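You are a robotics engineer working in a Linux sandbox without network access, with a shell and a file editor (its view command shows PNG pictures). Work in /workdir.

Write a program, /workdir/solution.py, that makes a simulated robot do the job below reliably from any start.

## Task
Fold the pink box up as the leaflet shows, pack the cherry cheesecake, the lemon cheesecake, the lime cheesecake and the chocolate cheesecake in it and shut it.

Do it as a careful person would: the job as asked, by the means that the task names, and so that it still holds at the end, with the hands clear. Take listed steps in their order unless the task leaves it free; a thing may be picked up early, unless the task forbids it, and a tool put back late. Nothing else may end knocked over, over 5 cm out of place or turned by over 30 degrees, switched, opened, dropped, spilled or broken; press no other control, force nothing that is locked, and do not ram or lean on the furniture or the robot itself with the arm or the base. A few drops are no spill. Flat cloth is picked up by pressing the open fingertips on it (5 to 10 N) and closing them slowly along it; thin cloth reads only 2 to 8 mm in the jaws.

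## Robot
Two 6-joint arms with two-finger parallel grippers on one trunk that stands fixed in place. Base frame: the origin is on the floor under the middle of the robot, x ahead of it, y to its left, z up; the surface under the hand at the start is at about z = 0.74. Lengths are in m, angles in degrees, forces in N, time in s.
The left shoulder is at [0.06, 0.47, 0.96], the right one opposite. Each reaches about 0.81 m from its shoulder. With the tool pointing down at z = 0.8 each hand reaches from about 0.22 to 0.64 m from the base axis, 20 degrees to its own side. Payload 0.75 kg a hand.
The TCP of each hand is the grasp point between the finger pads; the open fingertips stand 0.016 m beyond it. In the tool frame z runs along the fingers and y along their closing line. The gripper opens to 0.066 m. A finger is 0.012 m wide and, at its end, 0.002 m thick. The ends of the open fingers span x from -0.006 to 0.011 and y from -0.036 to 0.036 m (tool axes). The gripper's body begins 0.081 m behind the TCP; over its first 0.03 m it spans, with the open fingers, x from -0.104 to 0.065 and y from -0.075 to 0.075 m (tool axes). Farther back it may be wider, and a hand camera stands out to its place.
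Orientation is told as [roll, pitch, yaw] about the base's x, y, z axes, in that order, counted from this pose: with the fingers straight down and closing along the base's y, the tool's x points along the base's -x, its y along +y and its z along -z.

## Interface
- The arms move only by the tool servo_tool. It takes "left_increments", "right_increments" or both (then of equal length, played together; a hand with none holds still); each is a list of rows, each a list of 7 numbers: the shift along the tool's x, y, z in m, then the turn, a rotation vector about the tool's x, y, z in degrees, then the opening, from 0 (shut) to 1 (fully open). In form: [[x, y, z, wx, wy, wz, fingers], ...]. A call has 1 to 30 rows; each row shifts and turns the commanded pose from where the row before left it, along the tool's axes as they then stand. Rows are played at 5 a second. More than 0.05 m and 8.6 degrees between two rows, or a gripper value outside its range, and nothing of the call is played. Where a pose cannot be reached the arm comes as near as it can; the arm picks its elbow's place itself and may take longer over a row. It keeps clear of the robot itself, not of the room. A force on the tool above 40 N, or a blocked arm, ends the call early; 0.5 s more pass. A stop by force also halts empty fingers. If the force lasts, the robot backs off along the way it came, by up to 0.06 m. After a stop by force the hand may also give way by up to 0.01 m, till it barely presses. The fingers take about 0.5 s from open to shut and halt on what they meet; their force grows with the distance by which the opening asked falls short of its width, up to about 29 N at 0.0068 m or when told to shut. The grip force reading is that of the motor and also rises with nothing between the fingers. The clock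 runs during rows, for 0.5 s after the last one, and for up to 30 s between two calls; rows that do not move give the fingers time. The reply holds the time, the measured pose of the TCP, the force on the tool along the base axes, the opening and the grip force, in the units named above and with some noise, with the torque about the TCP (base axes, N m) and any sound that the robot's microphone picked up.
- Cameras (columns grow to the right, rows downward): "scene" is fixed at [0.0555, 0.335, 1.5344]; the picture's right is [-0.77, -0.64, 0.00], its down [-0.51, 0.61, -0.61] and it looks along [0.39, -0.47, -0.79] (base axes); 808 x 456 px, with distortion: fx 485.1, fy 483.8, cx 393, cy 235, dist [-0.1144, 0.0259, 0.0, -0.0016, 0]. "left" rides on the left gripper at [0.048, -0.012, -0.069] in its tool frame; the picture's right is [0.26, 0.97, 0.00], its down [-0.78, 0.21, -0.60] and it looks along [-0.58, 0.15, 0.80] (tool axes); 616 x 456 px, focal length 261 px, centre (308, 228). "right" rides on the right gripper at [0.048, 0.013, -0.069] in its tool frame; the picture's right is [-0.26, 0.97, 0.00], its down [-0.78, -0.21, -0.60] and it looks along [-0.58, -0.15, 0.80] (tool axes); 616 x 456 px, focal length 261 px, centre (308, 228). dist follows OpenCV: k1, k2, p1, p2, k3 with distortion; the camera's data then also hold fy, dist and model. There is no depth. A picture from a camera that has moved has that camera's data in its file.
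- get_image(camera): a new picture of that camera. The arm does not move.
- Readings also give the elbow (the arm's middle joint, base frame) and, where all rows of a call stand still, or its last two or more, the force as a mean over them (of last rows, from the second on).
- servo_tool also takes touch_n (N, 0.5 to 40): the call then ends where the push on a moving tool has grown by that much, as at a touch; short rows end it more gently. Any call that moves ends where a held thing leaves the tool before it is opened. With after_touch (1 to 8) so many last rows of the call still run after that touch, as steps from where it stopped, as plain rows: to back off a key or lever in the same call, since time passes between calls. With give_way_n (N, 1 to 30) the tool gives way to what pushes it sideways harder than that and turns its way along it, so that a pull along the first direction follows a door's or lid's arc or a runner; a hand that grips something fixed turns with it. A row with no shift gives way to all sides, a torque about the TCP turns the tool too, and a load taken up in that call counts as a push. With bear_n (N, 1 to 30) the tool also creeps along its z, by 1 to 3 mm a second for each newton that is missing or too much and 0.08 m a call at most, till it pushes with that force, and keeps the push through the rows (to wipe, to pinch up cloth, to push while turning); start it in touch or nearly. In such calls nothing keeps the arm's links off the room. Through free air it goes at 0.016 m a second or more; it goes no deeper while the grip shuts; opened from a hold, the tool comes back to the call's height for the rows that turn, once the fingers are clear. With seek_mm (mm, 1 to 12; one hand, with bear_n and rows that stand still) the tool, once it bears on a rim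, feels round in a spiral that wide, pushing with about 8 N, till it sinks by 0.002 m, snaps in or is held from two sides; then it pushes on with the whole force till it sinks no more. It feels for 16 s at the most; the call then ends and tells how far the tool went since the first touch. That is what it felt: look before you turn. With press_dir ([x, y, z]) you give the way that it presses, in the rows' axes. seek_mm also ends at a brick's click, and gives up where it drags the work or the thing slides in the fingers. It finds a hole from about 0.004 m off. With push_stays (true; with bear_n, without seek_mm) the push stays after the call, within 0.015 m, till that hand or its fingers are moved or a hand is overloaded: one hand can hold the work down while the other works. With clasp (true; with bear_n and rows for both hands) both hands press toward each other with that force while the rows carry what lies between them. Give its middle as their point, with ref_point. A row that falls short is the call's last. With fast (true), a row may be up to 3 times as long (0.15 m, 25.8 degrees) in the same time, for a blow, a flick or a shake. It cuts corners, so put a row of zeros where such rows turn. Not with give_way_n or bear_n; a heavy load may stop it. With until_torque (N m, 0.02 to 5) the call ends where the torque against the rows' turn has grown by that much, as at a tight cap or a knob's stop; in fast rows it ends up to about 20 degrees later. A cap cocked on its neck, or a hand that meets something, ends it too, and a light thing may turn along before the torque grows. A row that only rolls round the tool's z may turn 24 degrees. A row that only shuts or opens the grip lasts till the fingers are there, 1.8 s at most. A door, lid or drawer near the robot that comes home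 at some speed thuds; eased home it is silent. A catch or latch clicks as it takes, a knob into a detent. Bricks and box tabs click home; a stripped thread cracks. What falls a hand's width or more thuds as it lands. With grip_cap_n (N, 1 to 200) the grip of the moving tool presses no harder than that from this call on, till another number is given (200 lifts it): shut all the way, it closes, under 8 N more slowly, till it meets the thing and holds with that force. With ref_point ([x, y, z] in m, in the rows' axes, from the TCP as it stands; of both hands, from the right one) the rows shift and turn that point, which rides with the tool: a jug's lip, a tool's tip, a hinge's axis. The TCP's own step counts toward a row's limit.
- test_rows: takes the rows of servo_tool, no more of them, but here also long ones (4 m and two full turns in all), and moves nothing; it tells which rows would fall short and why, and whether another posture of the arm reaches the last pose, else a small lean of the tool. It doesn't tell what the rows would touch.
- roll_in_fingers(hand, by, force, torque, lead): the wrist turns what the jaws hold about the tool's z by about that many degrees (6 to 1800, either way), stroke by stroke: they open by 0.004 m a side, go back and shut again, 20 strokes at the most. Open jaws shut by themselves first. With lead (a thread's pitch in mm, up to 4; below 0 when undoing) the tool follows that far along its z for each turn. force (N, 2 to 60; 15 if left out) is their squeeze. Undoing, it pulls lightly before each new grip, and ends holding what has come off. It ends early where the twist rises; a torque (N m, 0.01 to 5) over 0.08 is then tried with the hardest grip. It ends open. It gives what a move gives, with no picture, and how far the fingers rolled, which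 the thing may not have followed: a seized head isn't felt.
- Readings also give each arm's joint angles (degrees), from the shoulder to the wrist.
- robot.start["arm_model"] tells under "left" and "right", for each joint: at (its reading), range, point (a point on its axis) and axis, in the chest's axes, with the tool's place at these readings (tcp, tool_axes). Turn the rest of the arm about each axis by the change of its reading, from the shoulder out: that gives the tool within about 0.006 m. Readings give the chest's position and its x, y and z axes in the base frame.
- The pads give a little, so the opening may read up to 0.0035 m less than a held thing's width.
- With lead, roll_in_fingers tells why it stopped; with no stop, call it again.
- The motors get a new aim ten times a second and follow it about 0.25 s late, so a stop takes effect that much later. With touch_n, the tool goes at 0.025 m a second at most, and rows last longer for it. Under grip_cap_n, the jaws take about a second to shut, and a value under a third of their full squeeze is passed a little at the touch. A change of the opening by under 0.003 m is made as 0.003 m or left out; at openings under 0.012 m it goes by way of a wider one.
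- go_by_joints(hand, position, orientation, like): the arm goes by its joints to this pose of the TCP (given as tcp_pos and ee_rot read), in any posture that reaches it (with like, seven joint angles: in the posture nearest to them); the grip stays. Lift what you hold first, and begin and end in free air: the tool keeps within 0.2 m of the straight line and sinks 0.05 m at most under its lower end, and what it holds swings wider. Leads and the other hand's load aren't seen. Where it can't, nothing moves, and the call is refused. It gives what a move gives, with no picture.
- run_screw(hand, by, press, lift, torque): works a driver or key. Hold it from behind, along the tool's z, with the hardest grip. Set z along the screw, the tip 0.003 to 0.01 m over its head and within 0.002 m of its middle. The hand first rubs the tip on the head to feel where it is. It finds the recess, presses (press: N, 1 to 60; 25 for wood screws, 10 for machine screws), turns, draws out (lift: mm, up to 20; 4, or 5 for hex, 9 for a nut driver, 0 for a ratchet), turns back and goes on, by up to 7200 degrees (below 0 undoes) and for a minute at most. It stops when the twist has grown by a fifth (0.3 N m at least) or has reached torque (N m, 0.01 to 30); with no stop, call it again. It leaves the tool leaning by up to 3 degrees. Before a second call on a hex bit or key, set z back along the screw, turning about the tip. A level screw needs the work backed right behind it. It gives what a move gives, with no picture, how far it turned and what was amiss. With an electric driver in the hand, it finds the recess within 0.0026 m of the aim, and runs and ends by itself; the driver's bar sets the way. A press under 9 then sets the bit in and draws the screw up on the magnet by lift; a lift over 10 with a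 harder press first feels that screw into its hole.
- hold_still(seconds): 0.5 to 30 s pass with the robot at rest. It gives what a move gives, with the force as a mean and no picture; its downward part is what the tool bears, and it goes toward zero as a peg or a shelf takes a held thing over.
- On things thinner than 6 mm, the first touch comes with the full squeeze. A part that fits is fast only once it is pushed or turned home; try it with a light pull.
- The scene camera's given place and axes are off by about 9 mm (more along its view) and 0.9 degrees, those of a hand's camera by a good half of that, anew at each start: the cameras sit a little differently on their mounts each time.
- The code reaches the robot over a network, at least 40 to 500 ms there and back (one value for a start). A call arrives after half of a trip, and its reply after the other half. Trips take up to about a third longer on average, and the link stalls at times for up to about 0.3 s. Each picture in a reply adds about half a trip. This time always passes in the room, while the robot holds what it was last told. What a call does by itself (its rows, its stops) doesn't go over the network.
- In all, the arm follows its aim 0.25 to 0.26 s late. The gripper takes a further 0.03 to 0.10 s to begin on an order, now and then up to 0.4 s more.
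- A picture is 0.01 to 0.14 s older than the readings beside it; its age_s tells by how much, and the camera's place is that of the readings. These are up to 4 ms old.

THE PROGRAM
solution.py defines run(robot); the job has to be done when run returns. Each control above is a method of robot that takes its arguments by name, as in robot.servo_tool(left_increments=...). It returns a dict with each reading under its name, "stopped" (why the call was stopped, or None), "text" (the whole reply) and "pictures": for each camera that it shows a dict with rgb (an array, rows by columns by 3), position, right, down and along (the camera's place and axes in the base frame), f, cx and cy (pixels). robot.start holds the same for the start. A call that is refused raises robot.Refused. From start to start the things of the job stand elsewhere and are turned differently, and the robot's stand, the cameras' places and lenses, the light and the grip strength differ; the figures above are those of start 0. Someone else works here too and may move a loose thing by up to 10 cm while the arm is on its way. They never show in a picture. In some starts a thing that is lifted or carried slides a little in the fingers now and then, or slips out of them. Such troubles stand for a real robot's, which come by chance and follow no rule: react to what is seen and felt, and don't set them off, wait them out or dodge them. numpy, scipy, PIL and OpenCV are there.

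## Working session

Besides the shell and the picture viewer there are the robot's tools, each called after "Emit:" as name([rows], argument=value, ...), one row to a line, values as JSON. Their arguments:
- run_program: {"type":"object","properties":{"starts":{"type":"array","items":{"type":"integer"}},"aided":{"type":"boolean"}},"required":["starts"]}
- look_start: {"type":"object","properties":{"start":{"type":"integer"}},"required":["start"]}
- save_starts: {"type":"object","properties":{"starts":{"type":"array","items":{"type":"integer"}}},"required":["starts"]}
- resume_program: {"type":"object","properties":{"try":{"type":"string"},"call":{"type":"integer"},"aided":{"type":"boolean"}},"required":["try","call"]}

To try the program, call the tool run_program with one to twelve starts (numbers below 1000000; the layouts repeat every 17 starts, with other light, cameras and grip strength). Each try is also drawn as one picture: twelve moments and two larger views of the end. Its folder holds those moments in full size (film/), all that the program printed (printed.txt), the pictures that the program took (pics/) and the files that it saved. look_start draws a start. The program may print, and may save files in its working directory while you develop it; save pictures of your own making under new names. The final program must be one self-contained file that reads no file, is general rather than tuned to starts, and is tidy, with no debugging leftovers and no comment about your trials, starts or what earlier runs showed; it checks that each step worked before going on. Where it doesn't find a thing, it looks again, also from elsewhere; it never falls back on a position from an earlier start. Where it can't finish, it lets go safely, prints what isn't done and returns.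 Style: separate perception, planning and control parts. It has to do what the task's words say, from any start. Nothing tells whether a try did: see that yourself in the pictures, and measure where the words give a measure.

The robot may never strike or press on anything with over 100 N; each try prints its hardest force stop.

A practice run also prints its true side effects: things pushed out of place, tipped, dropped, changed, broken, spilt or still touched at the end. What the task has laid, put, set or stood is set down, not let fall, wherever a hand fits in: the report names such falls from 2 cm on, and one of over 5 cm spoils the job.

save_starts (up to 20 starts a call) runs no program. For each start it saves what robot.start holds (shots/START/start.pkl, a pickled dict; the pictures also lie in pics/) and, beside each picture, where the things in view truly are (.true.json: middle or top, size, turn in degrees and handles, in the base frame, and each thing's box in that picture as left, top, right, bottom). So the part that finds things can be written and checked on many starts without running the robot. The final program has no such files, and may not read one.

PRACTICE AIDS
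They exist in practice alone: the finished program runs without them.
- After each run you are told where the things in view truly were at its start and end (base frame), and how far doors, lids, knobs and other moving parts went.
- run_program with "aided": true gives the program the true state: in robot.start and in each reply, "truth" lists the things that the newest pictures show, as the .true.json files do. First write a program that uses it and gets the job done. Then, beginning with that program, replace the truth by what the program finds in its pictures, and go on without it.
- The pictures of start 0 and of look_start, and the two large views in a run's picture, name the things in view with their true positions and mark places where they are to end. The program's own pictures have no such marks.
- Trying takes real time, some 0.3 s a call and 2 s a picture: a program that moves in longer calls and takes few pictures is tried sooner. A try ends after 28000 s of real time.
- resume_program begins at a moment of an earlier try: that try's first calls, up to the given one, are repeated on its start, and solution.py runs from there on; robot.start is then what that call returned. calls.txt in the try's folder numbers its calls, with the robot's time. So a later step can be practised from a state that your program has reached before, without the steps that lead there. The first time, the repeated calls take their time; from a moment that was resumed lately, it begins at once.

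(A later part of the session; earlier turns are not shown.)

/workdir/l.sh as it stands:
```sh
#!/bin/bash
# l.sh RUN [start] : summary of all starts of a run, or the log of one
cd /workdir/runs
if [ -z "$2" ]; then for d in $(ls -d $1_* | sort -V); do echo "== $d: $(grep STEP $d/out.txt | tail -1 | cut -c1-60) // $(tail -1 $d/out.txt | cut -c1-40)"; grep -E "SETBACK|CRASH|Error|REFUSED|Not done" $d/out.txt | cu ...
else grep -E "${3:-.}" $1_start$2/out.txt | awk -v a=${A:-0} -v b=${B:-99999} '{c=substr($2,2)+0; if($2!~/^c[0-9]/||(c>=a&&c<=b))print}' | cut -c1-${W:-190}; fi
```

```bash
cd /workdir; sed -n 1,330p src/parts/p2_perception.py
```

```text
# ==================================================================================================
# Perception: pictures, the box's outline, the state of the world, the cakes and their board
# ==================================================================================================

def camera_pose(data):
    return axes_pose([data['right'], data['down'], data['along']], data['position'])


def tool_pose(reply, hand):
    turn = Rotation.from_euler('xyz', reply[hand + '_ee_rot'], degrees=True).as_matrix()
    return pose(turn @ FINGERS_DOWN, reply[hand + '_tcp_pos'])


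class Picture:
    """A camera's picture with its lens, and with its pixels sorted into card, robot and others."""

    SHRINK = 4                               # silhouettes are compared at this reduction

    def __init__(self, camera, data):
        rgb = np.asarray(data['rgb'], np.float32)
        self.camera, self.joints = camera, None
        self.height, self.width = rgb.shape[:2]
        self.focal = np.array([data['f'], data.get('fy', data['f'])])
        self.centre = np.array([data['cx'], data['cy']]) - 0.5
        self.distortion = None if data.get('dist') is None else np.array(data['dist'], float)
        self.colour = cv2.GaussianBlur(rgb, (0, 0), 0.7)
        smooth = cv2.GaussianBlur(rgb, (0, 0), 1.0)
        self.pink = np.log(smooth + 4) @ np.float32([1, -2, 1])
        self.light = np.ascontiguousarray(smooth[..., 0])

        lit = self.light > 0.3 * np.percentile(self.light, 90)
        counts, bins = np.histogram(self.pink[lit], np.arange(0.2, 0.56, 0.02))
        typical = bins[np.argmax(counts)] + 0.01
        card = lit & (np.abs(self.pink - typical) < 0.06)
        self.card_pink = typical - 0.13
        self.dark = 0.25 * np.median(self.light[card]) if card.any() else 30
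        self.robot = self.evidence = None

    def mask_robot(self, pieces):
        """Blank out the robot, given as convex pieces in the camera's frame."""
        mask = np.zeros((self.height, self.width), np.uint8)
        for corners in pieces:
            if corners[:, 2].min() > 0.012:
                pixels = np.clip(self.pixel(corners), -3000, 3000).astype(np.int32)
                cv2.fillConvexPoly(mask, cv2.convexHull(pixels), 1)
        self.robot = cv2.dilate(mask, np.ones((5, 5), np.uint8)).astype(np.float32)
        self.light[(self.robot > 0) & (self.pink < self.card_pink)] = 0
        lit, pink = self.light > self.dark, self.pink > self.card_pink
        joined = cv2.morphologyEx(np.uint8(lit & pink), cv2.MORPH_CLOSE, np.ones((13, 13), np.uint8))
        other = (self.pink < self.card_pink - 0.05) & (joined == 0)      # not a white cut face
        votes = lit * (1.0 * pink - other)
        size = (self.width // self.SHRINK, self.height // self.SHRINK)
        self.evidence = cv2.resize(np.float32(votes), size, interpolation=cv2.INTER_AREA)

    def pixel(self, points):
        """Where points in the camera's frame are pictured."""
        flat = points[..., :2] / np.maximum(points[..., 2:], 1e-3)
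        if self.distortion is not None:
            k1, k2, p1, p2, k3 = self.distortion
            x, y, r = flat[..., 0], flat[..., 1], np.minimum(dot(flat, flat), 2.0)
            skew = [2 * p1 * x * y + p2 * (r + 2 * x * x), p1 * (r + 2 * y * y) + 2 * p2 * x * y]
            flat = flat * (1 + k1 * r + k2 * r ** 2 + k3 * r ** 3)[..., None] + np.stack(skew, -1)
        return flat * self.focal + self.centre

    def inside(self, pixels, margin=2):
        corner = np.array([self.width, self.height]) - 1
        return np.all((pixels > margin) & (pixels < corner - margin), axis=-1)

    def shows(self, points, margin=2):
        depth = points[..., 2]
        ahead = (depth > 0.03) & (np.abs(points[..., :2]).max(-1) < 1.3 * depth)
        return ahead & self.inside(self.pixel(points), margin)

    @staticmethod
    def sample(image, pixels):
        """An image's values at a two-dimensional array of pixels."""
        if not pixels.size:
            return np.zeros(pixels.shape[:2] + image.shape[2:])
        return cv2.remap(image, np.float32(pixels), None, cv2.INTER_LINEAR,
                         borderMode=cv2.BORDER_REPLICATE)

    def lit(self, pixels):
        return self.inside(pixels, 1) & (self.sample(self.light, pixels) > self.dark)

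    def silhouette(self, frames):
        """The reduced mask of the card, whose panels' frames are given in the camera's."""
        mask = np.zeros(self.evidence.shape, np.uint8)
        for piece in BLANK.pieces:
            frame = frames[piece.panel]
            corners = piece.corners @ frame[:3, :2].T + frame[:3, 3] + frame[:3, 2] * CARD * MM / 2
            if corners[:, 2].max() > 0.03:
                eighths = np.clip((self.pixel(corners) + 0.5) / self.SHRINK * 8 - 4, -3e4, 3e4)
                cv2.fillConvexPoly(mask, eighths.astype(np.int32), 1, shift=3)
        return mask


Outline = namedtuple('Outline', 'point across pixel normal gain panel outer')


def outline(picture, camera, frames):
    """The visible points of the card's edges, for a camera in the box frame.

    across is the way out of the pink in which a point has to move to cross its edge in the picture,
    gain the pixels that it crosses for a metre. An outer point has the table or a white cut face
    beside it, the others have card that lies farther off.
    """
    panel, _, along, outward, face, hole = BLANK.rim
    eye, axes, turns = camera[:3, 3], camera[:3, :3], frames[panel, :3, :3]
    point = BLANK.rim_points(frames)
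    along, outward = (np.einsum('nij,nj->ni', turns, way) for way in (along, outward))
    facing = turns[:, :, 2] * face[:, None]
    faced = dot(facing, eye - point) > 0
    keep = faced | BLANK.is_cut & (dot(outward, eye - point) > 0)
    keep &= picture.shows((point - eye) @ axes, 4)
    point, along, outward, facing, faced, panel, hole, cut = (
        values[keep] for values in (point, along, outward, facing, faced, panel, hole, BLANK.is_cut))

    ray = point - eye
    across = unit(np.cross(ray, along))
    across *= np.sign(np.where(faced, dot(across, outward), -dot(across, facing)))[:, None]
    pixel = picture.pixel(ray @ axes)
    tangent, crossing = ((picture.pixel((ray + 1e-4 * way) @ axes) - pixel) / 1e-4
                         for way in (along, across))
    normal = unit(np.c_[tangent[:, 1], -tangent[:, 0]])
    normal *= np.sign(dot(normal, crossing))[:, None]
    gain = dot(normal, crossing) + 1e-6

    strip = np.clip(-dot(across, facing), 0, 1) * CARD * MM * gain
    probes = [ray + across * (past / gain)[:, None] for past in (-3, 0, strip + 1, strip + 3)]
    before, on, near, far = (BLANK.cast(frames, eye, np.vstack(probes)).reshape(4, -1) - 1) * norm(ray)
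    outer = np.isinf(near) & np.isinf(far) | hole & (np.abs(far) < 0.004) & (gain > 900)
    step = ~hole & (np.minimum(near, far) > 0.006) & np.isfinite(near + far)
    white = cut & ~hole & (strip > 3) & (near > -0.004)
    good = np.where(faced, outer | step | white, white & (before > 0.006))
    good &= (on > -0.0007) & np.isfinite(before) & (norm(tangent) > 0.25 * gain)
    return Outline(*(v[good] for v in (point, across, pixel, normal, gain, panel, outer | white)))


def edge_offsets(picture, line, reach):
    """How many pixels from each outline point the pictured edge lies, and the weight of that."""
    steps = np.arange(-reach - 3, reach + 3.01, 0.5)
    pixels = line.pixel[:, None] + steps[:, None] * line.normal[:, None]
    pink, colour = picture.sample(picture.pink, pixels), picture.sample(picture.colour, pixels)
    usable = picture.lit(pixels)
    at = np.arange(6, len(steps) - 6)
    from_card = usable[:, at - 5] & usable[:, at] & usable[:, at + 5] \
        & (pink[:, at - 5] > picture.card_pink)
    fading = (pink[:, at - 3] - pink[:, at + 3]) * (pink[:, at + 5] < picture.card_pink - 0.08)
    shade = np.log(colour[..., 0] + 4)
    shading = np.abs(shade[:, at - 2] - shade[:, at + 2]) * (pink[:, at + 5] > picture.card_pink)
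    strength = np.where(line.outer[:, None], np.maximum(fading, 0), shading) * from_card
    best = np.argmax(strength * np.exp(-0.5 * (steps[at] / (0.8 * reach)) ** 2), axis=1)
    rows = np.arange(len(best))

    window = colour[rows[:, None], best[:, None] + np.arange(1, 12)]
    contrast = (window[:, 0] - window[:, -1])[:, None]
    blend = np.clip(dot(window - window[:, -1:], contrast) / (dot(contrast, contrast) + 1e-6), 0, 1)
    offset = np.where(line.outer, steps[best + 1] + 0.5 * blend.sum(1) - 0.25, steps[best + 6])
    found = strength[rows, best]
    return offset, np.where(line.outer, found > 0.12, 0.5 * (found > 0.05))


def finger_edges(width):
    """Points on the edges of the open fingers, the edges' directions and the ways off them."""
    edges = (((7.4, BLADE, 16), (15.43, 19.41, -24), np.linspace(0.08, 0.75, 14), (1, 0, 0)),
             ((-2.43, 0, 16), (-16.77, 3.91, -24), np.linspace(0.08, 1.2, 18), (-1, -1, 0)),
             ((7.4, 0, 16), (-2.43, 0, 16), np.linspace(0.25, 0.8, 6), (0, -1, 0.3)))
    rows = []
    for side, (start, end, parts, away) in itertools.product((1, -1), edges):
        start, end = ((np.array(p) * MM + [0, width / 2, 0]) * [1, side, 1] for p in (start, end))
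        rows += [(start + part * (end - start), end - start, np.multiply(away, [1, side, 1]))
                 for part in parts]
    return [np.array(column) for column in zip(*rows)]


def robust_update(mean, covariance, start, measure, reaches, noise):
    """An iterated Kalman update that discounts outliers, begun at the state start.

    measure(state, reach) gives the Jacobian, offsets and weights of the edges found within reach.
    Returns the new state, its covariance, and the size of each offset that is left.
    """
    state, information = start.copy(), np.linalg.inv(covariance)
    for reach in reaches:
        jacobian, offset, weight = measure(state, reach)
        change = np.zeros(len(state))
        for width in [reach / 2] + [reach / 4] * 5:
            left = (offset - jacobian @ change) / width
            trust = weight / (1 + left ** 2) ** 2 / max(noise, reach / 5) ** 2
            normal = jacobian.T @ (jacobian * trust[:, None]) + information
            change = np.linalg.solve(
                normal, jacobian.T @ (trust * offset) - information @ (state - mean))
        state += change
    covariance = np.linalg.inv(normal)
    left = np.where(weight > 0, np.abs(offset - jacobian @ change), np.inf)
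    return state, (covariance + covariance.T) / 2, left


@dataclass
class Fit:
    """A state fitted to pictures, and how well they bear it out."""
    state: np.ndarray
    covariance: np.ndarray
    edges: int                               # outline points that are in the open
    matched: int                             # those of them that lie on a pictured edge
    cover: float                             # pink within the silhouette, less what is not pink
    stray: float                             # share of the silhouette that is not pink

    @property
    def good(self):
        return self.matched >= 0.55 * (self.edges - 8) and self.stray < 0.05 and self.cover > 50


class World:
    """One Kalman filter for the arms' errors, the cameras' mounts, the box's place and its folds.

    Each arm has fixed offsets of its joints and offsets that wander as its posture changes.
    """

    OFFSETS = {'left': slice(0, 6), 'right': slice(6, 12)}
    WANDER = {'left': slice(12, 18), 'right': slice(18, 24)}
    MOUNT = {'left': slice(24, 30), 'right': slice(30, 36), 'scene': slice(36, 42)}
    PLACE = [42, 43, 44]
    FOLDS = 45
    WANDER_SIZE = np.radians([0.25, 0.25, 0.3, 0.45, 0.45, 0.4])
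    REACHES = (40, 30, 20, 12, 8, 5, 3, 2.5)

    def __init__(self, start, arms):
        self.arms = arms
        self.scene = camera_pose(start['pictures']['scene'])
        self.last_seen = {hand: arms[hand].joints for hand in HANDS}
        self.board, self.cakes = None, {}
        self.state = np.zeros(self.FOLDS + BLANK.count)
        spread = np.full(len(self.state), 1e-4)
        for hand in HANDS:
            spread[self.OFFSETS[hand]] = np.radians([1.5, 1.2, 1.2, 3, 3, 3])
            spread[self.WANDER[hand]] = self.WANDER_SIZE
            spread[self.MOUNT[hand]] = 0.004, 0.004, 0.007, 0.006, 0.006, 0.006
        spread[self.MOUNT['scene']] = 0.01, 0.01, 0.01, 0.012, 0.012, 0.012
        self.covariance = np.diag(spread ** 2)

    @property
    def place(self):
        return self.state[self.PLACE]

    @property
    def box(self):
        return on_table(self.place)

    @property
    def folds(self):
        return self.state[self.FOLDS:].copy()

    def angle(self, *names):
        """The sum of these folds, in degrees."""
        return float(np.degrees(sum(self.folds[BLANK.index[name]] for name in names)))

    def reset(self, index, value, spread):
        self.state[index] = value
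        self.covariance[index] = self.covariance[:, index] = 0
        self.covariance[index, index] = spread ** 2

    def expect(self, spread, **degrees):
        """Folds were changed, and are now thought to be at these angles."""
        for name, angle in degrees.items():
            self.reset(self.FOLDS + BLANK.index[name], np.radians(angle), np.radians(spread))

    def loosen(self, spread, *names):
        """Folds may have changed by about so many degrees."""
        indices = [self.FOLDS + BLANK.index[name] for name in names]
        self.covariance[indices, indices] += np.radians(spread) ** 2

    def nudge(self, shift, turn, place=None):
        """The box may have moved by about so many millimetres and degrees, or was put at a place."""
        self.covariance[self.PLACE, self.PLACE] += np.array([shift * MM] * 2 + [np.radians(turn)]) ** 2
        if place is not None:
            self.state[self.PLACE] = place

    def memory(self, hand, joints):
        """How much of the wandering offsets still holds at these joints."""
        return np.exp(-norm(joints - self.last_seen[hand]) / 1.2)

    def offsets(self, hand, joints):
        """True joint angles less their readings."""
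        wander = self.state[self.WANDER[hand]] * self.memory(hand, joints)
        return self.state[self.OFFSETS[hand]] + wander

    def tool(self, hand):
        arm = self.arms[hand]
        return arm.kinematics.forward(arm.joints + self.offsets(hand, arm.joints))

    def camera(self, picture, state=None):
        """The true pose of a picture's camera, and its change with the state."""
        state, name = self.state if state is None else state, picture.camera
        jacobian = np.zeros((6, len(state)))
        given = self.scene
        if name in HANDS:
            joints = picture.joints + state[self.OFFSETS[name]] + state[self.WANDER[name]]
            tool, axes, points = self.arms[name].kinematics.links(joints)
            given = tool @ self.arms[name].mount
        error = state[self.MOUNT[name]]
        camera = given @ pose(rot(error[3:]), error[:3])
        jacobian[:, self.MOUNT[name]] = np.kron(np.eye(2), given[:3, :3])
        if name in HANDS:
            by_joint = np.vstack([np.cross(axes, camera[:3, 3] - points).T, axes.T])
            jacobian[:, self.OFFSETS[name]] = jacobian[:, self.WANDER[name]] = by_joint
        return camera, jacobian

    def picture(self, camera, data):
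        """Prepare a new picture, letting the folds creep and its arm's offsets wander first."""
        picture = Picture(camera, data)
        for name in list(BLANK.panels)[1:]:
            self.loosen(np.clip(self.angle(name) / 30, 0.1, 1), name)
        if camera in HANDS:
            arm, wander = self.arms[camera], self.WANDER[camera]
            picture.joints = arm.kinematics.solve(
                camera_pose(data) @ inverse(arm.mount), arm.joints)[0]
            kept = self.memory(camera, arm.joints)
            self.state[wander] *= kept
            self.covariance[wander] *= kept
            self.covariance[:, wander] *= kept
            self.covariance[wander, wander] += np.diag(
                self.WANDER_SIZE ** 2 * (1 - kept ** 2) + np.radians(0.03) ** 2)
            self.last_seen[camera] = arm.joints
        view = inverse(self.camera(picture)[0])
        picture.mask_robot([apply(view, piece) for hand in HANDS for piece in self.robot_parts(hand)])
        return picture

    def robot_parts(self, hand):
```

```bash
cd /workdir; sed -n 331,617p src/parts/p2_perception.py
```

```text
        """Convex pieces that cover an arm and its gripper."""
        arm, block = self.arms[hand], cuboid(*[(-45, 45)] * 3)
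        shoulder, elbow, _, wrist = arm.kinematics.links(arm.joints)[2][1:5]
        return [apply(self.tool(hand), piece) for piece in hand_parts(hand, arm.width)] + [
            np.vstack([block + elbow, block + end]) for end in (shoulder, wrist)]

    def fit_mount(self, picture):
        """Correct a hand camera's mount by where it shows its own open fingers."""
        arm, mount = self.arms[picture.camera], self.MOUNT[picture.camera]
        points, along, away = finger_edges(arm.width)
        red = np.ascontiguousarray(picture.colour[..., 0])

        def pixels(error, shift=0):
            view = inverse(arm.mount @ pose(rot(error[3:]), error[:3]))
            return picture.pixel(apply(view, points + shift))

        def measure(state, reach):
            error = state[mount]
            pixel = pixels(error)
            tangent = pixels(error, 0.01 * along) - pixel
            normal = unit(np.c_[tangent[:, 1], -tangent[:, 0]])
            normal *= np.sign(dot(normal, pixels(error, MM * away) - pixel))[:, None]
            steps = np.arange(-reach - 3, reach + 3.01, 0.5)
            line = picture.sample(red, pixel[:, None] + steps[:, None] * normal[:, None])
            at = np.arange(6, len(steps) - 6)
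            rise = np.log((line[:, at + 4] + 10) / (line[:, at - 4] + 10)) * (line[:, at + 4] > 60)
            best = rise.argmax(1)
            window = line[np.arange(len(best))[:, None], best[:, None] + np.arange(13)]
            finger = (window - window[:, -1:]) / (window[:, :1] - window[:, -1:] + 1e-6)
            jacobian = np.zeros((len(points), len(state)))
            jacobian[:, mount] = np.transpose(
                [dot(pixels(error + change) - pixel, normal) / 1e-6 for change in np.eye(6) * 1e-6])
            offset = steps[best] + 0.5 * np.clip(finger, 0, 1).sum(1) - 0.25
            return jacobian, offset, 1.0 * (rise.max(1) > 0.45)

        state, covariance, left = robust_update(
            self.state, self.covariance, self.state, measure, (45, 30, 20, 12, 6, 3), 0.6)
        good = np.mean(left < 0.8) > 0.6
        if good:
            self.state, self.covariance = state, covariance
        return good

    def silhouettes(self, pictures, cameras, state):
        frames = on_table(state[self.PLACE]) @ BLANK.frames(state[self.FOLDS:])
        return [picture.silhouette(inverse(camera) @ frames)
                for picture, camera in zip(pictures, cameras)]

    def fit(self, pictures, start=None, reach=20):
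        """Fit the card's outline to the pictures' edges."""
        lines = {}

        def measure_one(picture, state, reach):
            camera, by_state = self.camera(picture, state)
            box, frames = on_table(state[self.PLACE]), BLANK.frames(state[self.FOLDS:])
            line = lines[picture] = outline(picture, inverse(box) @ camera, frames)
            point, across = apply(box, line.point), line.across @ box[:3, :3].T
            jacobian = -np.c_[across, np.cross(point - camera[:3, 3], across)] @ by_state
            jacobian[:, self.PLACE] = np.c_[across[:, :2], np.cross(line.point, line.across)[:, 2]]
            pivots, axes = BLANK.hinges(frames)
            swing = np.cross(axes, line.point[:, None] - pivots)
            jacobian[:, self.FOLDS:] = dot(swing, line.across[:, None]) * BLANK.carried_by[line.panel]
            return (jacobian * line.gain[:, None], *edge_offsets(picture, line, reach))

        def measure(state, reach):
            return map(np.concatenate, zip(*(measure_one(p, state, reach) for p in pictures)))

        state, covariance, left = robust_update(
            self.state, self.covariance, self.state if start is None else start, measure,
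            [r for r in self.REACHES if r <= reach], 1.2)
        in_the_open = np.concatenate([
            line.outer & p.lit(line.pixel[:, None] + [[-2.5], [2.5]] * line.normal[:, None]).all(1)
            for p, line in lines.items()])
        tolerance = np.maximum(1.5, MM * np.concatenate([line.gain for line in lines.values()]))
        masks = self.silhouettes(pictures, [self.camera(p, state)[0] for p in pictures], state)
        votes = np.concatenate([p.evidence[mask > 0] for p, mask in zip(pictures, masks)])
        core = np.concatenate([p.evidence[cv2.erode(mask, None) > 0]
                               for p, mask in zip(pictures, masks)])
        return Fit(state, covariance, int(in_the_open.sum()),
                   int(np.sum(in_the_open & (left < tolerance))), float(votes.sum()),
                   float(np.sum(core < -0.5) / max(1, np.sum(np.abs(core) > 0.5))))

    def search(self, pictures, start, spans):
        """The state whose silhouette covers the pink best, with some entries free within spans."""
        indices, (low, high) = list(spans), np.array(list(spans.values())).T
        cameras = [self.camera(picture, start)[0] for picture in pictures]
        random = np.random.default_rng(0)

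        def filled(values):
            state = start.copy()
            state[indices] = values
            return state

        def cover(values):
            masks = self.silhouettes(pictures, cameras, filled(values))
            departure = np.abs((values - start[indices]) / (high - low)).sum()
            return sum(p.evidence[m > 0].sum() for p, m in zip(pictures, masks)) - 10 * departure

        count = min(12 * len(spans) ** 2 + 12, 240)
        tried = np.vstack([start[indices], random.uniform(low, high, (count, len(spans)))])
        scores = np.array([cover(values) for values in tried])
        for scale in 0.17 * 0.65 ** np.arange(8):
            best = np.argsort(-scores)[:2 + len(spans)]
            new = tried[random.choice(best, count // 3)]
            changed = random.uniform(size=new.shape) < max(0.5, 3 / len(spans))
            new += changed * random.normal(size=new.shape) * scale * (high - low)
            new = np.clip(new, low, high)
            tried = np.vstack([tried[best], new])
            scores = np.r_[scores[best], [cover(values) for values in new]]
        return filled(tried[np.argmax(scores)]), scores.max()

    def around(self, shift, turn):
        """Spans of the box's place within so many millimetres and degrees."""
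        sizes = shift * MM, shift * MM, np.radians(turn)
        return {i: (self.state[i] - size, self.state[i] + size) for i, size in zip(self.PLACE, sizes)}

    def adopt(self, fit):
        if fit.good:
            self.state, self.covariance = fit.state, fit.covariance
        return fit.good

    def refit(self, pictures, guess, indices):
        """Fit from a guess, without what was believed about some entries of the state."""
        before = self.state.copy(), self.covariance.copy()
        for index in indices:
            self.reset(index, guess[index], 0.15 if index >= self.PLACE[2] else 0.03)
        fit = self.fit(pictures, guess, 30)
        self.state, self.covariance = before
        return fit

    def follow(self, pictures, doubts=None, anywhere=False):
        """Update the box from pictures; doubts gives the range of folds that may be far off."""
        spans = {self.FOLDS + BLANK.index[name]: np.radians(span)
                 for name, span in (doubts or {}).items()}
        fit = self.fit(pictures)
        if spans and fit.good:
            guess, cover = self.search(pictures, fit.state, spans)
            changed = [i for i in spans if abs(guess[i] - fit.state[i]) > np.radians(6)]
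            if changed and cover > fit.cover + 15:
                other = self.refit(pictures, guess, changed)
                if other.good and other.cover + other.matched > fit.cover + fit.matched:
                    fit = other
        if not fit.good:
            standing = self.FOLDS + np.flatnonzero(self.folds > np.radians(5))
            fit = self.refit(pictures, self.state, [*self.PLACE, *standing])
        for shift, turn in ((30, 10), (130, 45)) if anywhere else ():
            if not fit.good:
                free = {**self.around(shift, turn), **spans}
                fit = self.refit(pictures, self.search(pictures, self.state, free)[0], free)
        return self.adopt(fit)

    def align(self, picture):
        """Fit the first picture of a camera whose pose is still several degrees off."""
        guess = self.search([picture], self.state, self.around(50, 12))[0]
        return self.adopt(self.fit([picture], guess, 30))

    def find_blank(self, pictures, cell=0.005):
        """Search the whole table for the flat blank."""
        grid, votes = level_grid(TABLE, (0.1, -0.75), (0.85, 0.5), cell), 0
        for picture in pictures:
            points = apply(inverse(self.camera(picture)[0]), grid)
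            pixels = picture.pixel(points) / Picture.SHRINK
            votes += picture.shows(points) * picture.sample(picture.evidence, pixels)
        template = np.zeros((131, 131), np.float32)
        for piece in BLANK.pieces:
            cv2.fillConvexPoly(template, np.int32(np.round(piece.corners[:, ::-1] / cell + 65)), 1)
        guess = self.state.copy()
        guess[self.PLACE] = best_match(grid, votes, template, range(0, 360, 3))[0]
        return self.adopt(self.refit(pictures, guess, self.PLACE))


def level_grid(height, low, high, cell):
    axes = [np.arange(a, b, cell) for a, b in zip(low, high)]
    return np.stack(np.meshgrid(*axes, [height], indexing='ij'), -1)[:, :, 0]


def best_match(grid, votes, template, turns):
    """The place (x, y, yaw) at which a square template gathers the most votes, and how many."""
    best, middle = (None, -np.inf), (len(template) - 1) / 2
    for turn in turns:
        turned = cv2.warpAffine(template, cv2.getRotationMatrix2D((middle, middle), turn, 1),
                                template.shape)
        score = cv2.filter2D(np.float32(votes), -1, turned, borderType=cv2.BORDER_CONSTANT)
        peak = np.unravel_index(score.argmax(), score.shape)
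        if score[peak] > best[1]:
            best = np.r_[grid[peak][:2], np.radians(turn)], score[peak]
    return best


def plan_view(picture, camera, height, low, high, cell):
    """A level plane's points, their log colours, and which of them are in the open."""
    grid = level_grid(height, low, high, cell)
    points = apply(inverse(camera), grid)
    pixels = picture.pixel(points)
    clear = picture.shows(points) & (picture.sample(picture.robot, pixels) < 0.5)
    return grid, np.log(picture.sample(picture.colour, pixels) + 6), clear


def find_board(views, cell=0.004):
    """The place of the blue-grey board from (picture, camera) views, or None."""
    votes = 0
    for picture, camera in views:
        grid, colour, clear = plan_view(picture, camera, TABLE + BOARD_SIZE[2] * MM,
                                        (0.15, -0.2), (0.72, 0.36), cell)
        if clear.sum() > 3000:
            clear &= colour[..., 1] > np.median(colour[..., 1][clear]) - 0.7
            blue = colour @ [-1, -1, 2] - 3 * np.maximum(0, colour @ [1, -2, 1] - 0.15)
            votes += clear * np.clip((blue - np.percentile(blue[clear], 35) - 0.75) / 0.3, -1, 1)
    if np.isscalar(votes):
        return None
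    x, y = np.meshgrid(*[np.arange(-48, 49) * cell / MM] * 2, indexing='ij')
    beyond = np.maximum(np.abs(x) - BOARD_SIZE[0] / 2, np.abs(y) - BOARD_SIZE[1] / 2)
    template = np.where(beyond < 0, 1.0, -1.0 * (beyond < 16)) / np.sum(beyond < 0)
    place, score = best_match(grid, votes, np.float32(template), range(-90, 90, 2))
    return place if score > 0.45 else None


Sighting = namedtuple('Sighting', 'score top tint')


def find_cakes(picture, camera, height, low=(0.2, -0.3), high=(0.72, 0.36)):
    """The rings of cream at a height, the clearest first, with their toppings' colour against it."""
    grid, colour, clear = plan_view(picture, camera, height, low, high, MM)
    rows, columns = clear.shape
    margin, bearings = 32, np.arange(24) * 15
    green = np.pad(cv2.GaussianBlur(colour[..., 1], (0, 0), 0.8), margin)
    blue = np.pad(cv2.GaussianBlur(colour[..., 2], (0, 0), 2), margin)
    clear = np.pad(clear, margin)

    def out(image, bearing, *radii):
        corners = [(margin + round(r * cosd(bearing)), margin + round(r * sind(bearing)))
                   for r in radii]
        return np.array([image[i:i + rows:2, j:j + columns:2] for i, j in corners])

    total = seen = 0
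    for bearing in bearings:
        edge = out(green, bearing, 19, 21, 23).max(0) - out(green, bearing, 25, 27, 29).min(0)
        topping = out(blue, bearing, 19, 21, 23).max(0) - out(blue, bearing, 11).min(0)
        visible = out(clear, bearing, 20, 28).all(0)
        total = total + visible * np.clip(np.minimum(edge, topping) / 0.25, -1, 1)
        seen = seen + visible
    score = cv2.GaussianBlur(np.float32(total / np.maximum(seen, 20)), (0, 0), 1)

    colour = np.pad(colour, ((margin, margin), (margin, margin), (0, 0)))
    ring = np.round(20.5 * np.array([cosd(bearings), sind(bearings)])).astype(int)
    sightings = []
    while score.max() > 0.5:
        i, j = np.unravel_index(score.argmax(), score.shape)
        u, v = margin + 2 * i, margin + 2 * j
        tint = np.median(colour[u - 9:u + 10, v - 9:v + 10], axis=(0, 1)) \
            - np.median(colour[u + ring[0], v + ring[1]], axis=0)
        sightings.append(Sighting(float(score[i, j]), grid[2 * i, 2 * j], tint))
        cv2.circle(score, (int(j), int(i)), 20, 0, -1)
    return sightings


def flavour_of(tint):
    """Which cake has a topping of this log colour against its cream."""
    known = {'cherry': (-0.25, -1.15), 'lemon': (0, -0.1), 'lime': (-0.5, -0.25),
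             'chocolate': (-1.1, -1.35)}
    weights = np.array([[2, -2], [1, 0]])
    return min(known, key=lambda name: norm(weights @ (tint[:2] - known[name])))


def fit_rim(picture, camera, guess, up=UP):
    """The middle of a cake's top from the edge of its cream, and the share of it that was seen."""
    bearings = np.arange(60)[:, None] * 6
    first = unit(np.cross(up, [1, 0, 0]))
    spokes = cosd(bearings) * first + sind(bearings) * np.cross(up, first)
    green = np.ascontiguousarray(picture.colour[..., 1])

    def measure(top, reach):
        steps = np.arange(-reach - 1, reach + 1.01, 0.25)
        points = top + (CREAM_RADIUS + steps)[:, None] * spokes[:, None] * MM
        pixels = picture.pixel(apply(inverse(camera), points))
        line = picture.sample(green, pixels)
        drop = (line[:, :-4] - line[:, 4:]) / (line.max(1, keepdims=True) + 10)
        near_peak = np.abs(np.arange(drop.shape[1]) - drop.argmax(1)[:, None]) <= 3
        weight = np.maximum(drop, 0) ** 2 * near_peak + 1e-9
        clear = picture.inside(pixels).all(1) & (picture.sample(picture.robot, pixels).max(1) < 0.5)
        ray = top + CREAM_RADIUS * MM * spokes - camera[:3, 3]
        jacobian = (spokes - up * (dot(ray, spokes) / (ray @ up))[:, None]) / MM
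        return jacobian, weight @ steps[2:-2] / weight.sum(1), 1.0 * (clear & (drop.max(1) > 0.08))

    guess = np.array(guess, float)
    top, _, left = robust_update(guess, np.diag([0.02, 0.02, 0.004]) ** 2, guess, measure,
                                 (5, 4, 3, 2), 1.0)
    return top, float(np.mean(left < 0.6))
```

```bash
cd /workdir; grep -n "def " src/job.py | head -80; ls runs | sed 's/_start.*//' | uniq -c | tail -30 | tr '\n' ' '
```

```text
4:def rest_angle(deg,held=0):return max(0,(0.60+0.06*min(1,held/30)**0.6)*(deg-12))
7:    def __init__(s,name,hinge,out,length,sign,tilt=45,inset=26,lip=0):
9:    def deg(s,w):return sum(w.deg(n) for n in s.hinges)
10:    def rest(s,fold,held=0):return rest_angle(fold-10*(s.lip>0),held)
11:    def corners(s,d,fold,roll):
16:    def width(s,d,fold,roll):
19:    def roll(s,d,fold,depth):
22:    def key(s,box,d,roll,w,lift=0,press=0,ask=None,rows=0,brace=0):
31:    def __init__(s,name,point,way,sign):
33:    def pose(s,box,ang,off=0,**deg):
37:def ear_grasp(name,lean=0):
41:    def __init__(s,rig):s.rig=rig;s.w=rig.w
42:    def see(s,name,tag='',reaches=(20,12,8,5,3,2.5)):return see(s.rig,name,tag,reaches=reaches)
43:    def tip(s,h,at=(0,0,0)):return apply(inv(s.w.box),apply(s.w.tool(h),TIP+at))*1e3
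44:    def route(s,h,key,height=90):
47:        def raised(T):return pose(T[:3,:3],T[:3,3]+UP*max(0,z-apply(T,TIP)[2]))
52:    def travel(s,h,key,height=90):return s.rig.move(free=True,turn=8,**{h:s.route(h,key,height)})
53:    def stand(s,c,d,roll,w,press):
61:    def pinch(s,c,target,held=0,press=22):
64:        def start():
68:        def key(f,r,press=press,**k):return c.key(B,d,r,c.width(d,f,r),0,press,**k)
88:    def survey(s,at=(0,60,170)):
90:    def fold(s,c,target,held,least):
94:    def slide(s,goal,side):
97:        def grip(box,lift=0):
107:    def left_key(s,tip,lean,force=(0,0,0),width=0):
110:    def hold(s,tip=(0,-168,3),press=20,leans=((32,0),(40,0),(42,10),(45,20),(50,25))):
116:    def twist(s,g,target,fixed={},held=0,gap=26,approach=45,height=90,via={}):
122:        def at(f,off=0,t=0):return g.pose(B,ang,off,**{n:f},**fixed,**{k:w.deg(k)+(v-w.deg(k))*t for k,v in via.items()})
127:    def let_go(s,h,lift=70):
129:    def pin(s,tip=(0,10,3),lean=18,press=19):
132:        def key(up,f=0):return Key(B(rig,tip+UP*up,z,(-1,0,0),at),0.05,-f*UP,at)
135:    def jaw_key(s,box,y,z,tilt,w,finger,x=0,force=(0,0),ask=None,rows=0):
139:    def peek(s,tag,cam='right',h='left'):
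141:    def raise_front(s):
148:    def roll_front(s):
150:        def k(y,z,tilt,ww,force=(0,0),less=0):
161:    def wall_key(s,box,z,tilt,width,x=0,y=-75.75,rows=0,force=(0,0)):
163:    def draw_in(s):
169:    def ridge_key(s,box,y,z,force=(0,0),x=-55,lean=68):
171:    def lock(s):
185:    def chain_key(s,box,back,lid,off=0):
188:    def raise_back(s,tip=15):
193:        def tilted(a):
195:        def low(y,z):return Key(B(rig,(0,y,z),(0,-1,-1),(-1,0,0)),0)
204:    def pin_left(s,tip=(0,-15,3),lean=20,press=15):
206:        def key(up,f=0):return s.left_key(tip+UP*up,(lean,0),-f*UP,0.06)
209:    def shift(s,goal):
211:        def key(box,z,ww,**o):return next(k for k in(s.wall_key(box,z,t,ww,**o) for t in range(3,30,2)) if rig.reaches('left',[k.T]))
217:    def cakes(s):
222:    def true(s,n):return [(np.array(t['centre'])*1e3,t['tilt']) for t in s.rig.truth or [] if t['name'].startswith(n)]
223:    def least_tilt(s,point,az):
225:    def pack(s,name,top,spot):
228:        def place():return apply(w.box,np.r_[spot,3+21]/1000)-UP*sink
242:    def lid_point(s,back,lid,x,along,depth):return apply(frames(angles(back=back,lid=lid))[0][IDX['lid']],np.array([x,128.3+along,depth])/1000)
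243:    def scoop_key(s,box,tip):
245:    def corner_key(s,box,lid,wing=None,along=108,back=90):
251:    def poke_key(s,box,lid,wing,out=0,along=105,back=90):
255:    def raise_lid(s):
262:    def wings_in(s):
273:    def push_key(s,box,back,lid,along=122,depth=0,force=0):
277:    def guide_key(s,box,slope,flap,d,off=0,force=0,tilt=45,back=86,width=28):
280:    def top_key(s,box,slope,tilt,width,force=0,off=0,along=128,back=86):
283:    def swing_lid(s):
291:    def tuck(s):
303:    def both(s,tag):
305:def lean_pose(point,tilt,az):
307:def wing_grasp(name,sign,lean=20):
309:def flap_grasp(sign,lean=0):return Grasp('flap',(0,297),(-sind(lean),-cosd(lean)),sign)
      1 022       1 023       1 024       1 025       1 026       1 027       1 028       1 029       1 030       1 031       1 032       1 033       1 034       1 035       1 036       1 037       1 038       1 039       1 040       1 041       1 042       1 043       1 044       1 045       1 046       4 047       4 048       6 049       1 050       8 051 
```

```bash
cd /workdir; ./l.sh 051; A=307 W=170 ./l.sh 051 4
```

```text
== 051_start0:  587 c250 STEP roll the inner wall over the ears 07:15:38 cp //  629 c270 END 07:17:02 cpu 34
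 128 c64 SETBACK raise the two sides : stopped in row 11 (right hand): the force on the tool passed its limit at 40 N (the readings are from after the stop); the commanded pose is now the me
 629 c270 SETBACK roll the inner wall over the ears : the double wall is not between the fingers @ roll_front:2239 lock:2264
== 051_start2:   23 c12 STEP raise the two sides 07:01:43 cpu 7 //  236 c124 END 07:06:37 cpu 17
 165 c85 SETBACK raise the two sides : stopped in row 1 (right hand): the force on the tool passed its limit at 40 N (the readings are from after the stop); the commanded pose is now the mea
 236 c124 SETBACK raise the two sides : stopped in row 2 (right hand): the force on the tool passed its limit at 40 N (the readings are from after the stop); the commanded pose is now the me
== 051_start4:  579 c307 STEP roll the inner wall over the ears 07:16:21 cp //  642 c347 END 07:18:55 cpu 41
 414 c227 SETBACK fold the four ears : the box is not as it was last seen @ fold_ears:2191 twist:2168 glance:1889
 642 c347 SETBACK roll the inner wall over the ears : the tabs did not click @ roll_front:2239 lock:2276
== 051_start5:   21 c12 STEP raise the two sides 07:01:45 cpu 7 //  160 c90 END 07:04:52 cpu 14
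 131 c72 SETBACK raise the two sides : stopped in row 1 (right hand): the force on the tool passed its limit at 40 N (the readings are from after the stop); the commanded pose is now the mea
 160 c90 SETBACK raise the two sides : stopped in row 3 (right hand): the force on the tool passed its limit at 40 N (the readings are from after the stop); the commanded pose is now the mea
== 051_start8:   16 c10 STEP raise the two sides 07:01:37 cpu 6 //  218 c128 END 07:06:20 cpu 16
 196 c114 SETBACK raise the two sides : stopped in row 2 (right hand): the force on the tool passed its limit at 40 N (the readings are from after the stop); the commanded pose is now the me
 218 c128 SETBACK raise the two sides : stopped in row 2 (right hand): the force on the tool passed its limit at 40 N (the readings are from after the stop); the commanded pose is now the me
== 051_start10:   20 c12 STEP raise the two sides 07:01:13 cpu 8 //  125 c75 END 07:03:49 cpu 13
  99 c59 SETBACK raise the two sides : stopped in row 8 (right hand): the force on the tool passed its limit at 40 N (the readings are from after the stop); the commanded pose is now the mea
 125 c75 SETBACK raise the two sides : stopped in row 3 (right hand): the force on the tool passed its limit at 40 N (the readings are from after the stop); the commanded pose is now the mea
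== 051_start12:   18 c10 STEP raise the two sides 07:01:43 cpu 6 //  304 c168 END 07:08:37 cpu 20
 275 c150 SETBACK raise the two sides : stopped in row 2 (right hand): the force on the tool passed its limit at 42 N (the readings are from after the stop); the commanded pose is now the me
 304 c168 SETBACK raise the two sides : stopped in row 2 (right hand): the force on the tool passed its limit at 40 N (the readings are from after the stop); the commanded pose is now the me
== 051_start15:   21 c12 STEP raise the two sides 07:01:15 cpu 7 //  116 c65 END 07:03:40 cpu 18
  38 c21 SETBACK raise the two sides : stopped in row 5 (right hand): the force on the tool passed its limit at 40 N (the readings are from after the stop); the commanded pose is now the mea
 116 c65 SETBACK raise the two sides : stopped in row 2 (right hand): the force on the tool passed its limit at 40 N (the readings are from after the stop); the commanded pose is now the mea
 579 c307   see raise_front.inspect l ok 176/198 s0.013 c2149 0.8s E[365 -194 183] sR84 sL84 bR91 bL89 fR88 fL85 F38 I24 | T[368 -194 184] OFF T4 I20
 579 c307 STEP roll the inner wall over the ears 07:16:21 cpu 39
 584 c308     m roll_front.travel l tip [0 -195 68] err [0 0 -2] F [-4 4 -3] w49.7 sq0
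 584 c309   see roll_front.glance l ok 68/76 s0.000 c1446 0.2s E[364 -195 183] sR84 sL84 bR90 bL89 fR88 fL85 F38 I23 | T[368 -194 184] OFF T4
 586 c310     m roll_front.approach l tip [-1 -162 53] err [-1 0 -1] F [3 -6 2] w49.5 sq0
 592 c311     m roll_front l tip [1 -64 47] err [1 2 2] F [2 -4 6] w57.1 sq1
 592 c312       probe sR81 sL82 bR90 bL89 fR91 fL90 F90 T18 I57
 595 c313     m roll_front l tip [2 -120 68] err [2 -0 -3] F [-3 5 -3] w56.4 sq0
 595 c314       probe sR81 sL82 bR90 bL89 fR88 fL84 F62 T8 I33
 598 c315     m roll_front l tip [1 -75 42] err [1 2 1] F [3 -5 7] w54.1 sq2
 598 c316       probe sR81 sL82 bR90 bL89 fR88 fL88 F82 T18 I73
 601 c317     m roll_front l tip [-1 -71 24] err [-1 -2 1] F [6 -14 13] w24.7 sq5
 601 c318       probe sR87 sL87 bR90 bL89 fR90 fL90 F90 T18 I130
 604 c319     m roll_front.release r tip [-0 4 90] err [0 -1 1] F [0 -0 -3] w50.1 sq0
 604 c320       probe sR87 sL87 bR90 bL89 fR90 fL90 F90 T18 I130
 604 c320   station ['lock'] [360 -119 183] 16 0.1s
 608 c321     m roll_front.draw_in l tip [1 -147 25] err [1 2 3] F [-4 9 -2] w15.9 sq6
 608 c322       probe sR88 sL88 bR90 bL89 fR90 fL90 F90 T38 I126
 610 c323     m roll_front.lock l tip [-0 -75 24] err [-0 1 4] F [6 -11 6] w10.8 sq15
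 610 c324       probe sR88 sL88 bR90 bL89 fR90 fL90 F90 T50 I124
 612 c325     m roll_front.lock l tip [-0 -75 23] err [-0 1 3] F [3 -7 4] w14.6 sq6
 612 c326       probe sR88 sL88 bR90 bL89 fR90 fL90 F90 T42 I125
 618 c327     m roll_front.lock.travel r tip [-56 -21 101] err [-1 1 -4] F [-1 -0 2] w0.0 sq17
 621 c328     m roll_front.lock r tip [-60 -86 70] err [-5 4 3] F [3 8 7] w0.0 sq17
 621 c329       probe sR88 sL88 bR90 bL89 fR90 fL90 F90 T48 I123
 624 c330     m roll_front.lock l tip [-3 -80 17] err [-3 -4 -3] F [4 -13 1] w14.0 sq2
 624 c330     m roll_front.lock r tip [-58 -86 62] err [-3 2 5] F [6 7 18] w0.0 sq17
 624 c331       probe sR88 sL88 bR90 bL89 fR90 fL90 F90 T49 I122
 626 c332     m roll_front.lock l tip [-3 -81 16] err [-3 -5 -4] F [5 -14 2] w8.3 sq21
 626 c333       probe sR89 sL88 bR90 bL89 fR90 fL90 F90 T59 I120
 628 c334     m roll_front.lock l tip [-3 -79 15] err [-3 -3 -5] F [-1 -3 0] w13.3 sq1
 628 c334     m roll_front.lock r tip [-59 -86 61] err [-4 2 3] F [2 4 21] w0.0 sq17
 628 c335       probe sR88 sL88 bR90 bL89 fR90 fL90 F90 T65 I111
 630 c336     m roll_front.lock l tip [-3 -79 15] err [-3 -3 -5] F [-3 1 5] w8.6 sq22
 630 c337       probe sR88 sL88 bR90 bL89 fR90 fL90 F90 T68 I112 B-3
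 632 c338     m roll_front.lock l tip [-3 -79 15] err [-3 -3 -5] F [3 -6 -0] w13.3 sq1
 632 c338     m roll_front.lock r tip [-59 -87 60] err [-4 2 3] F [-1 2 27] w0.0 sq17
 632 c339       probe sR88 sL88 bR90 bL89 fR90 fL90 F89 T71 I103
 635 c340     m roll_front.lock l tip [-3 -79 15] err [-3 -4 -5] F [1 -1 1] w11.4 sq20
 635 c341       probe sR88 sL88 bR90 bL89 fR90 fL90 F90 T70 I105
 636 c342     m roll_front.lock l tip [-4 -80 15] err [-4 -4 -5] F [-0 1 1] w13.5 sq0
 636 c342     m roll_front.lock r tip [-59 -86 60] err [-4 2 3] F [-1 2 28] w0.0 sq17
 636 c343       probe sR88 sL88 bR90 bL89 fR90 fL90 F89 T71 I104
 638 c344     m roll_front.lock l tip [-4 -81 14] err [-4 -5 -6] F [3 -7 -0] w9.7 sq22
 638 c345       probe sR88 sL88 bR90 bL89 fR90 fL90 F90 T70 I108
 642 c346     m roll_front.lock r tip [-56 -12 114] err [-1 1 -0] F [-5 -2 -3] w0.0 sq17
 642 c347       probe sR88 sL88 bR90 bL89 fR90 fL90 F90 T70 I110
 642 c347 SETBACK roll the inner wall over the ears : the tabs did not click @ roll_front:2239 lock:2276
 642 c347 PRINT roll the inner wall over the ears: the tabs did not click
 642 c347 EXIT
 642 c347 END 07:18:55 cpu 41
```

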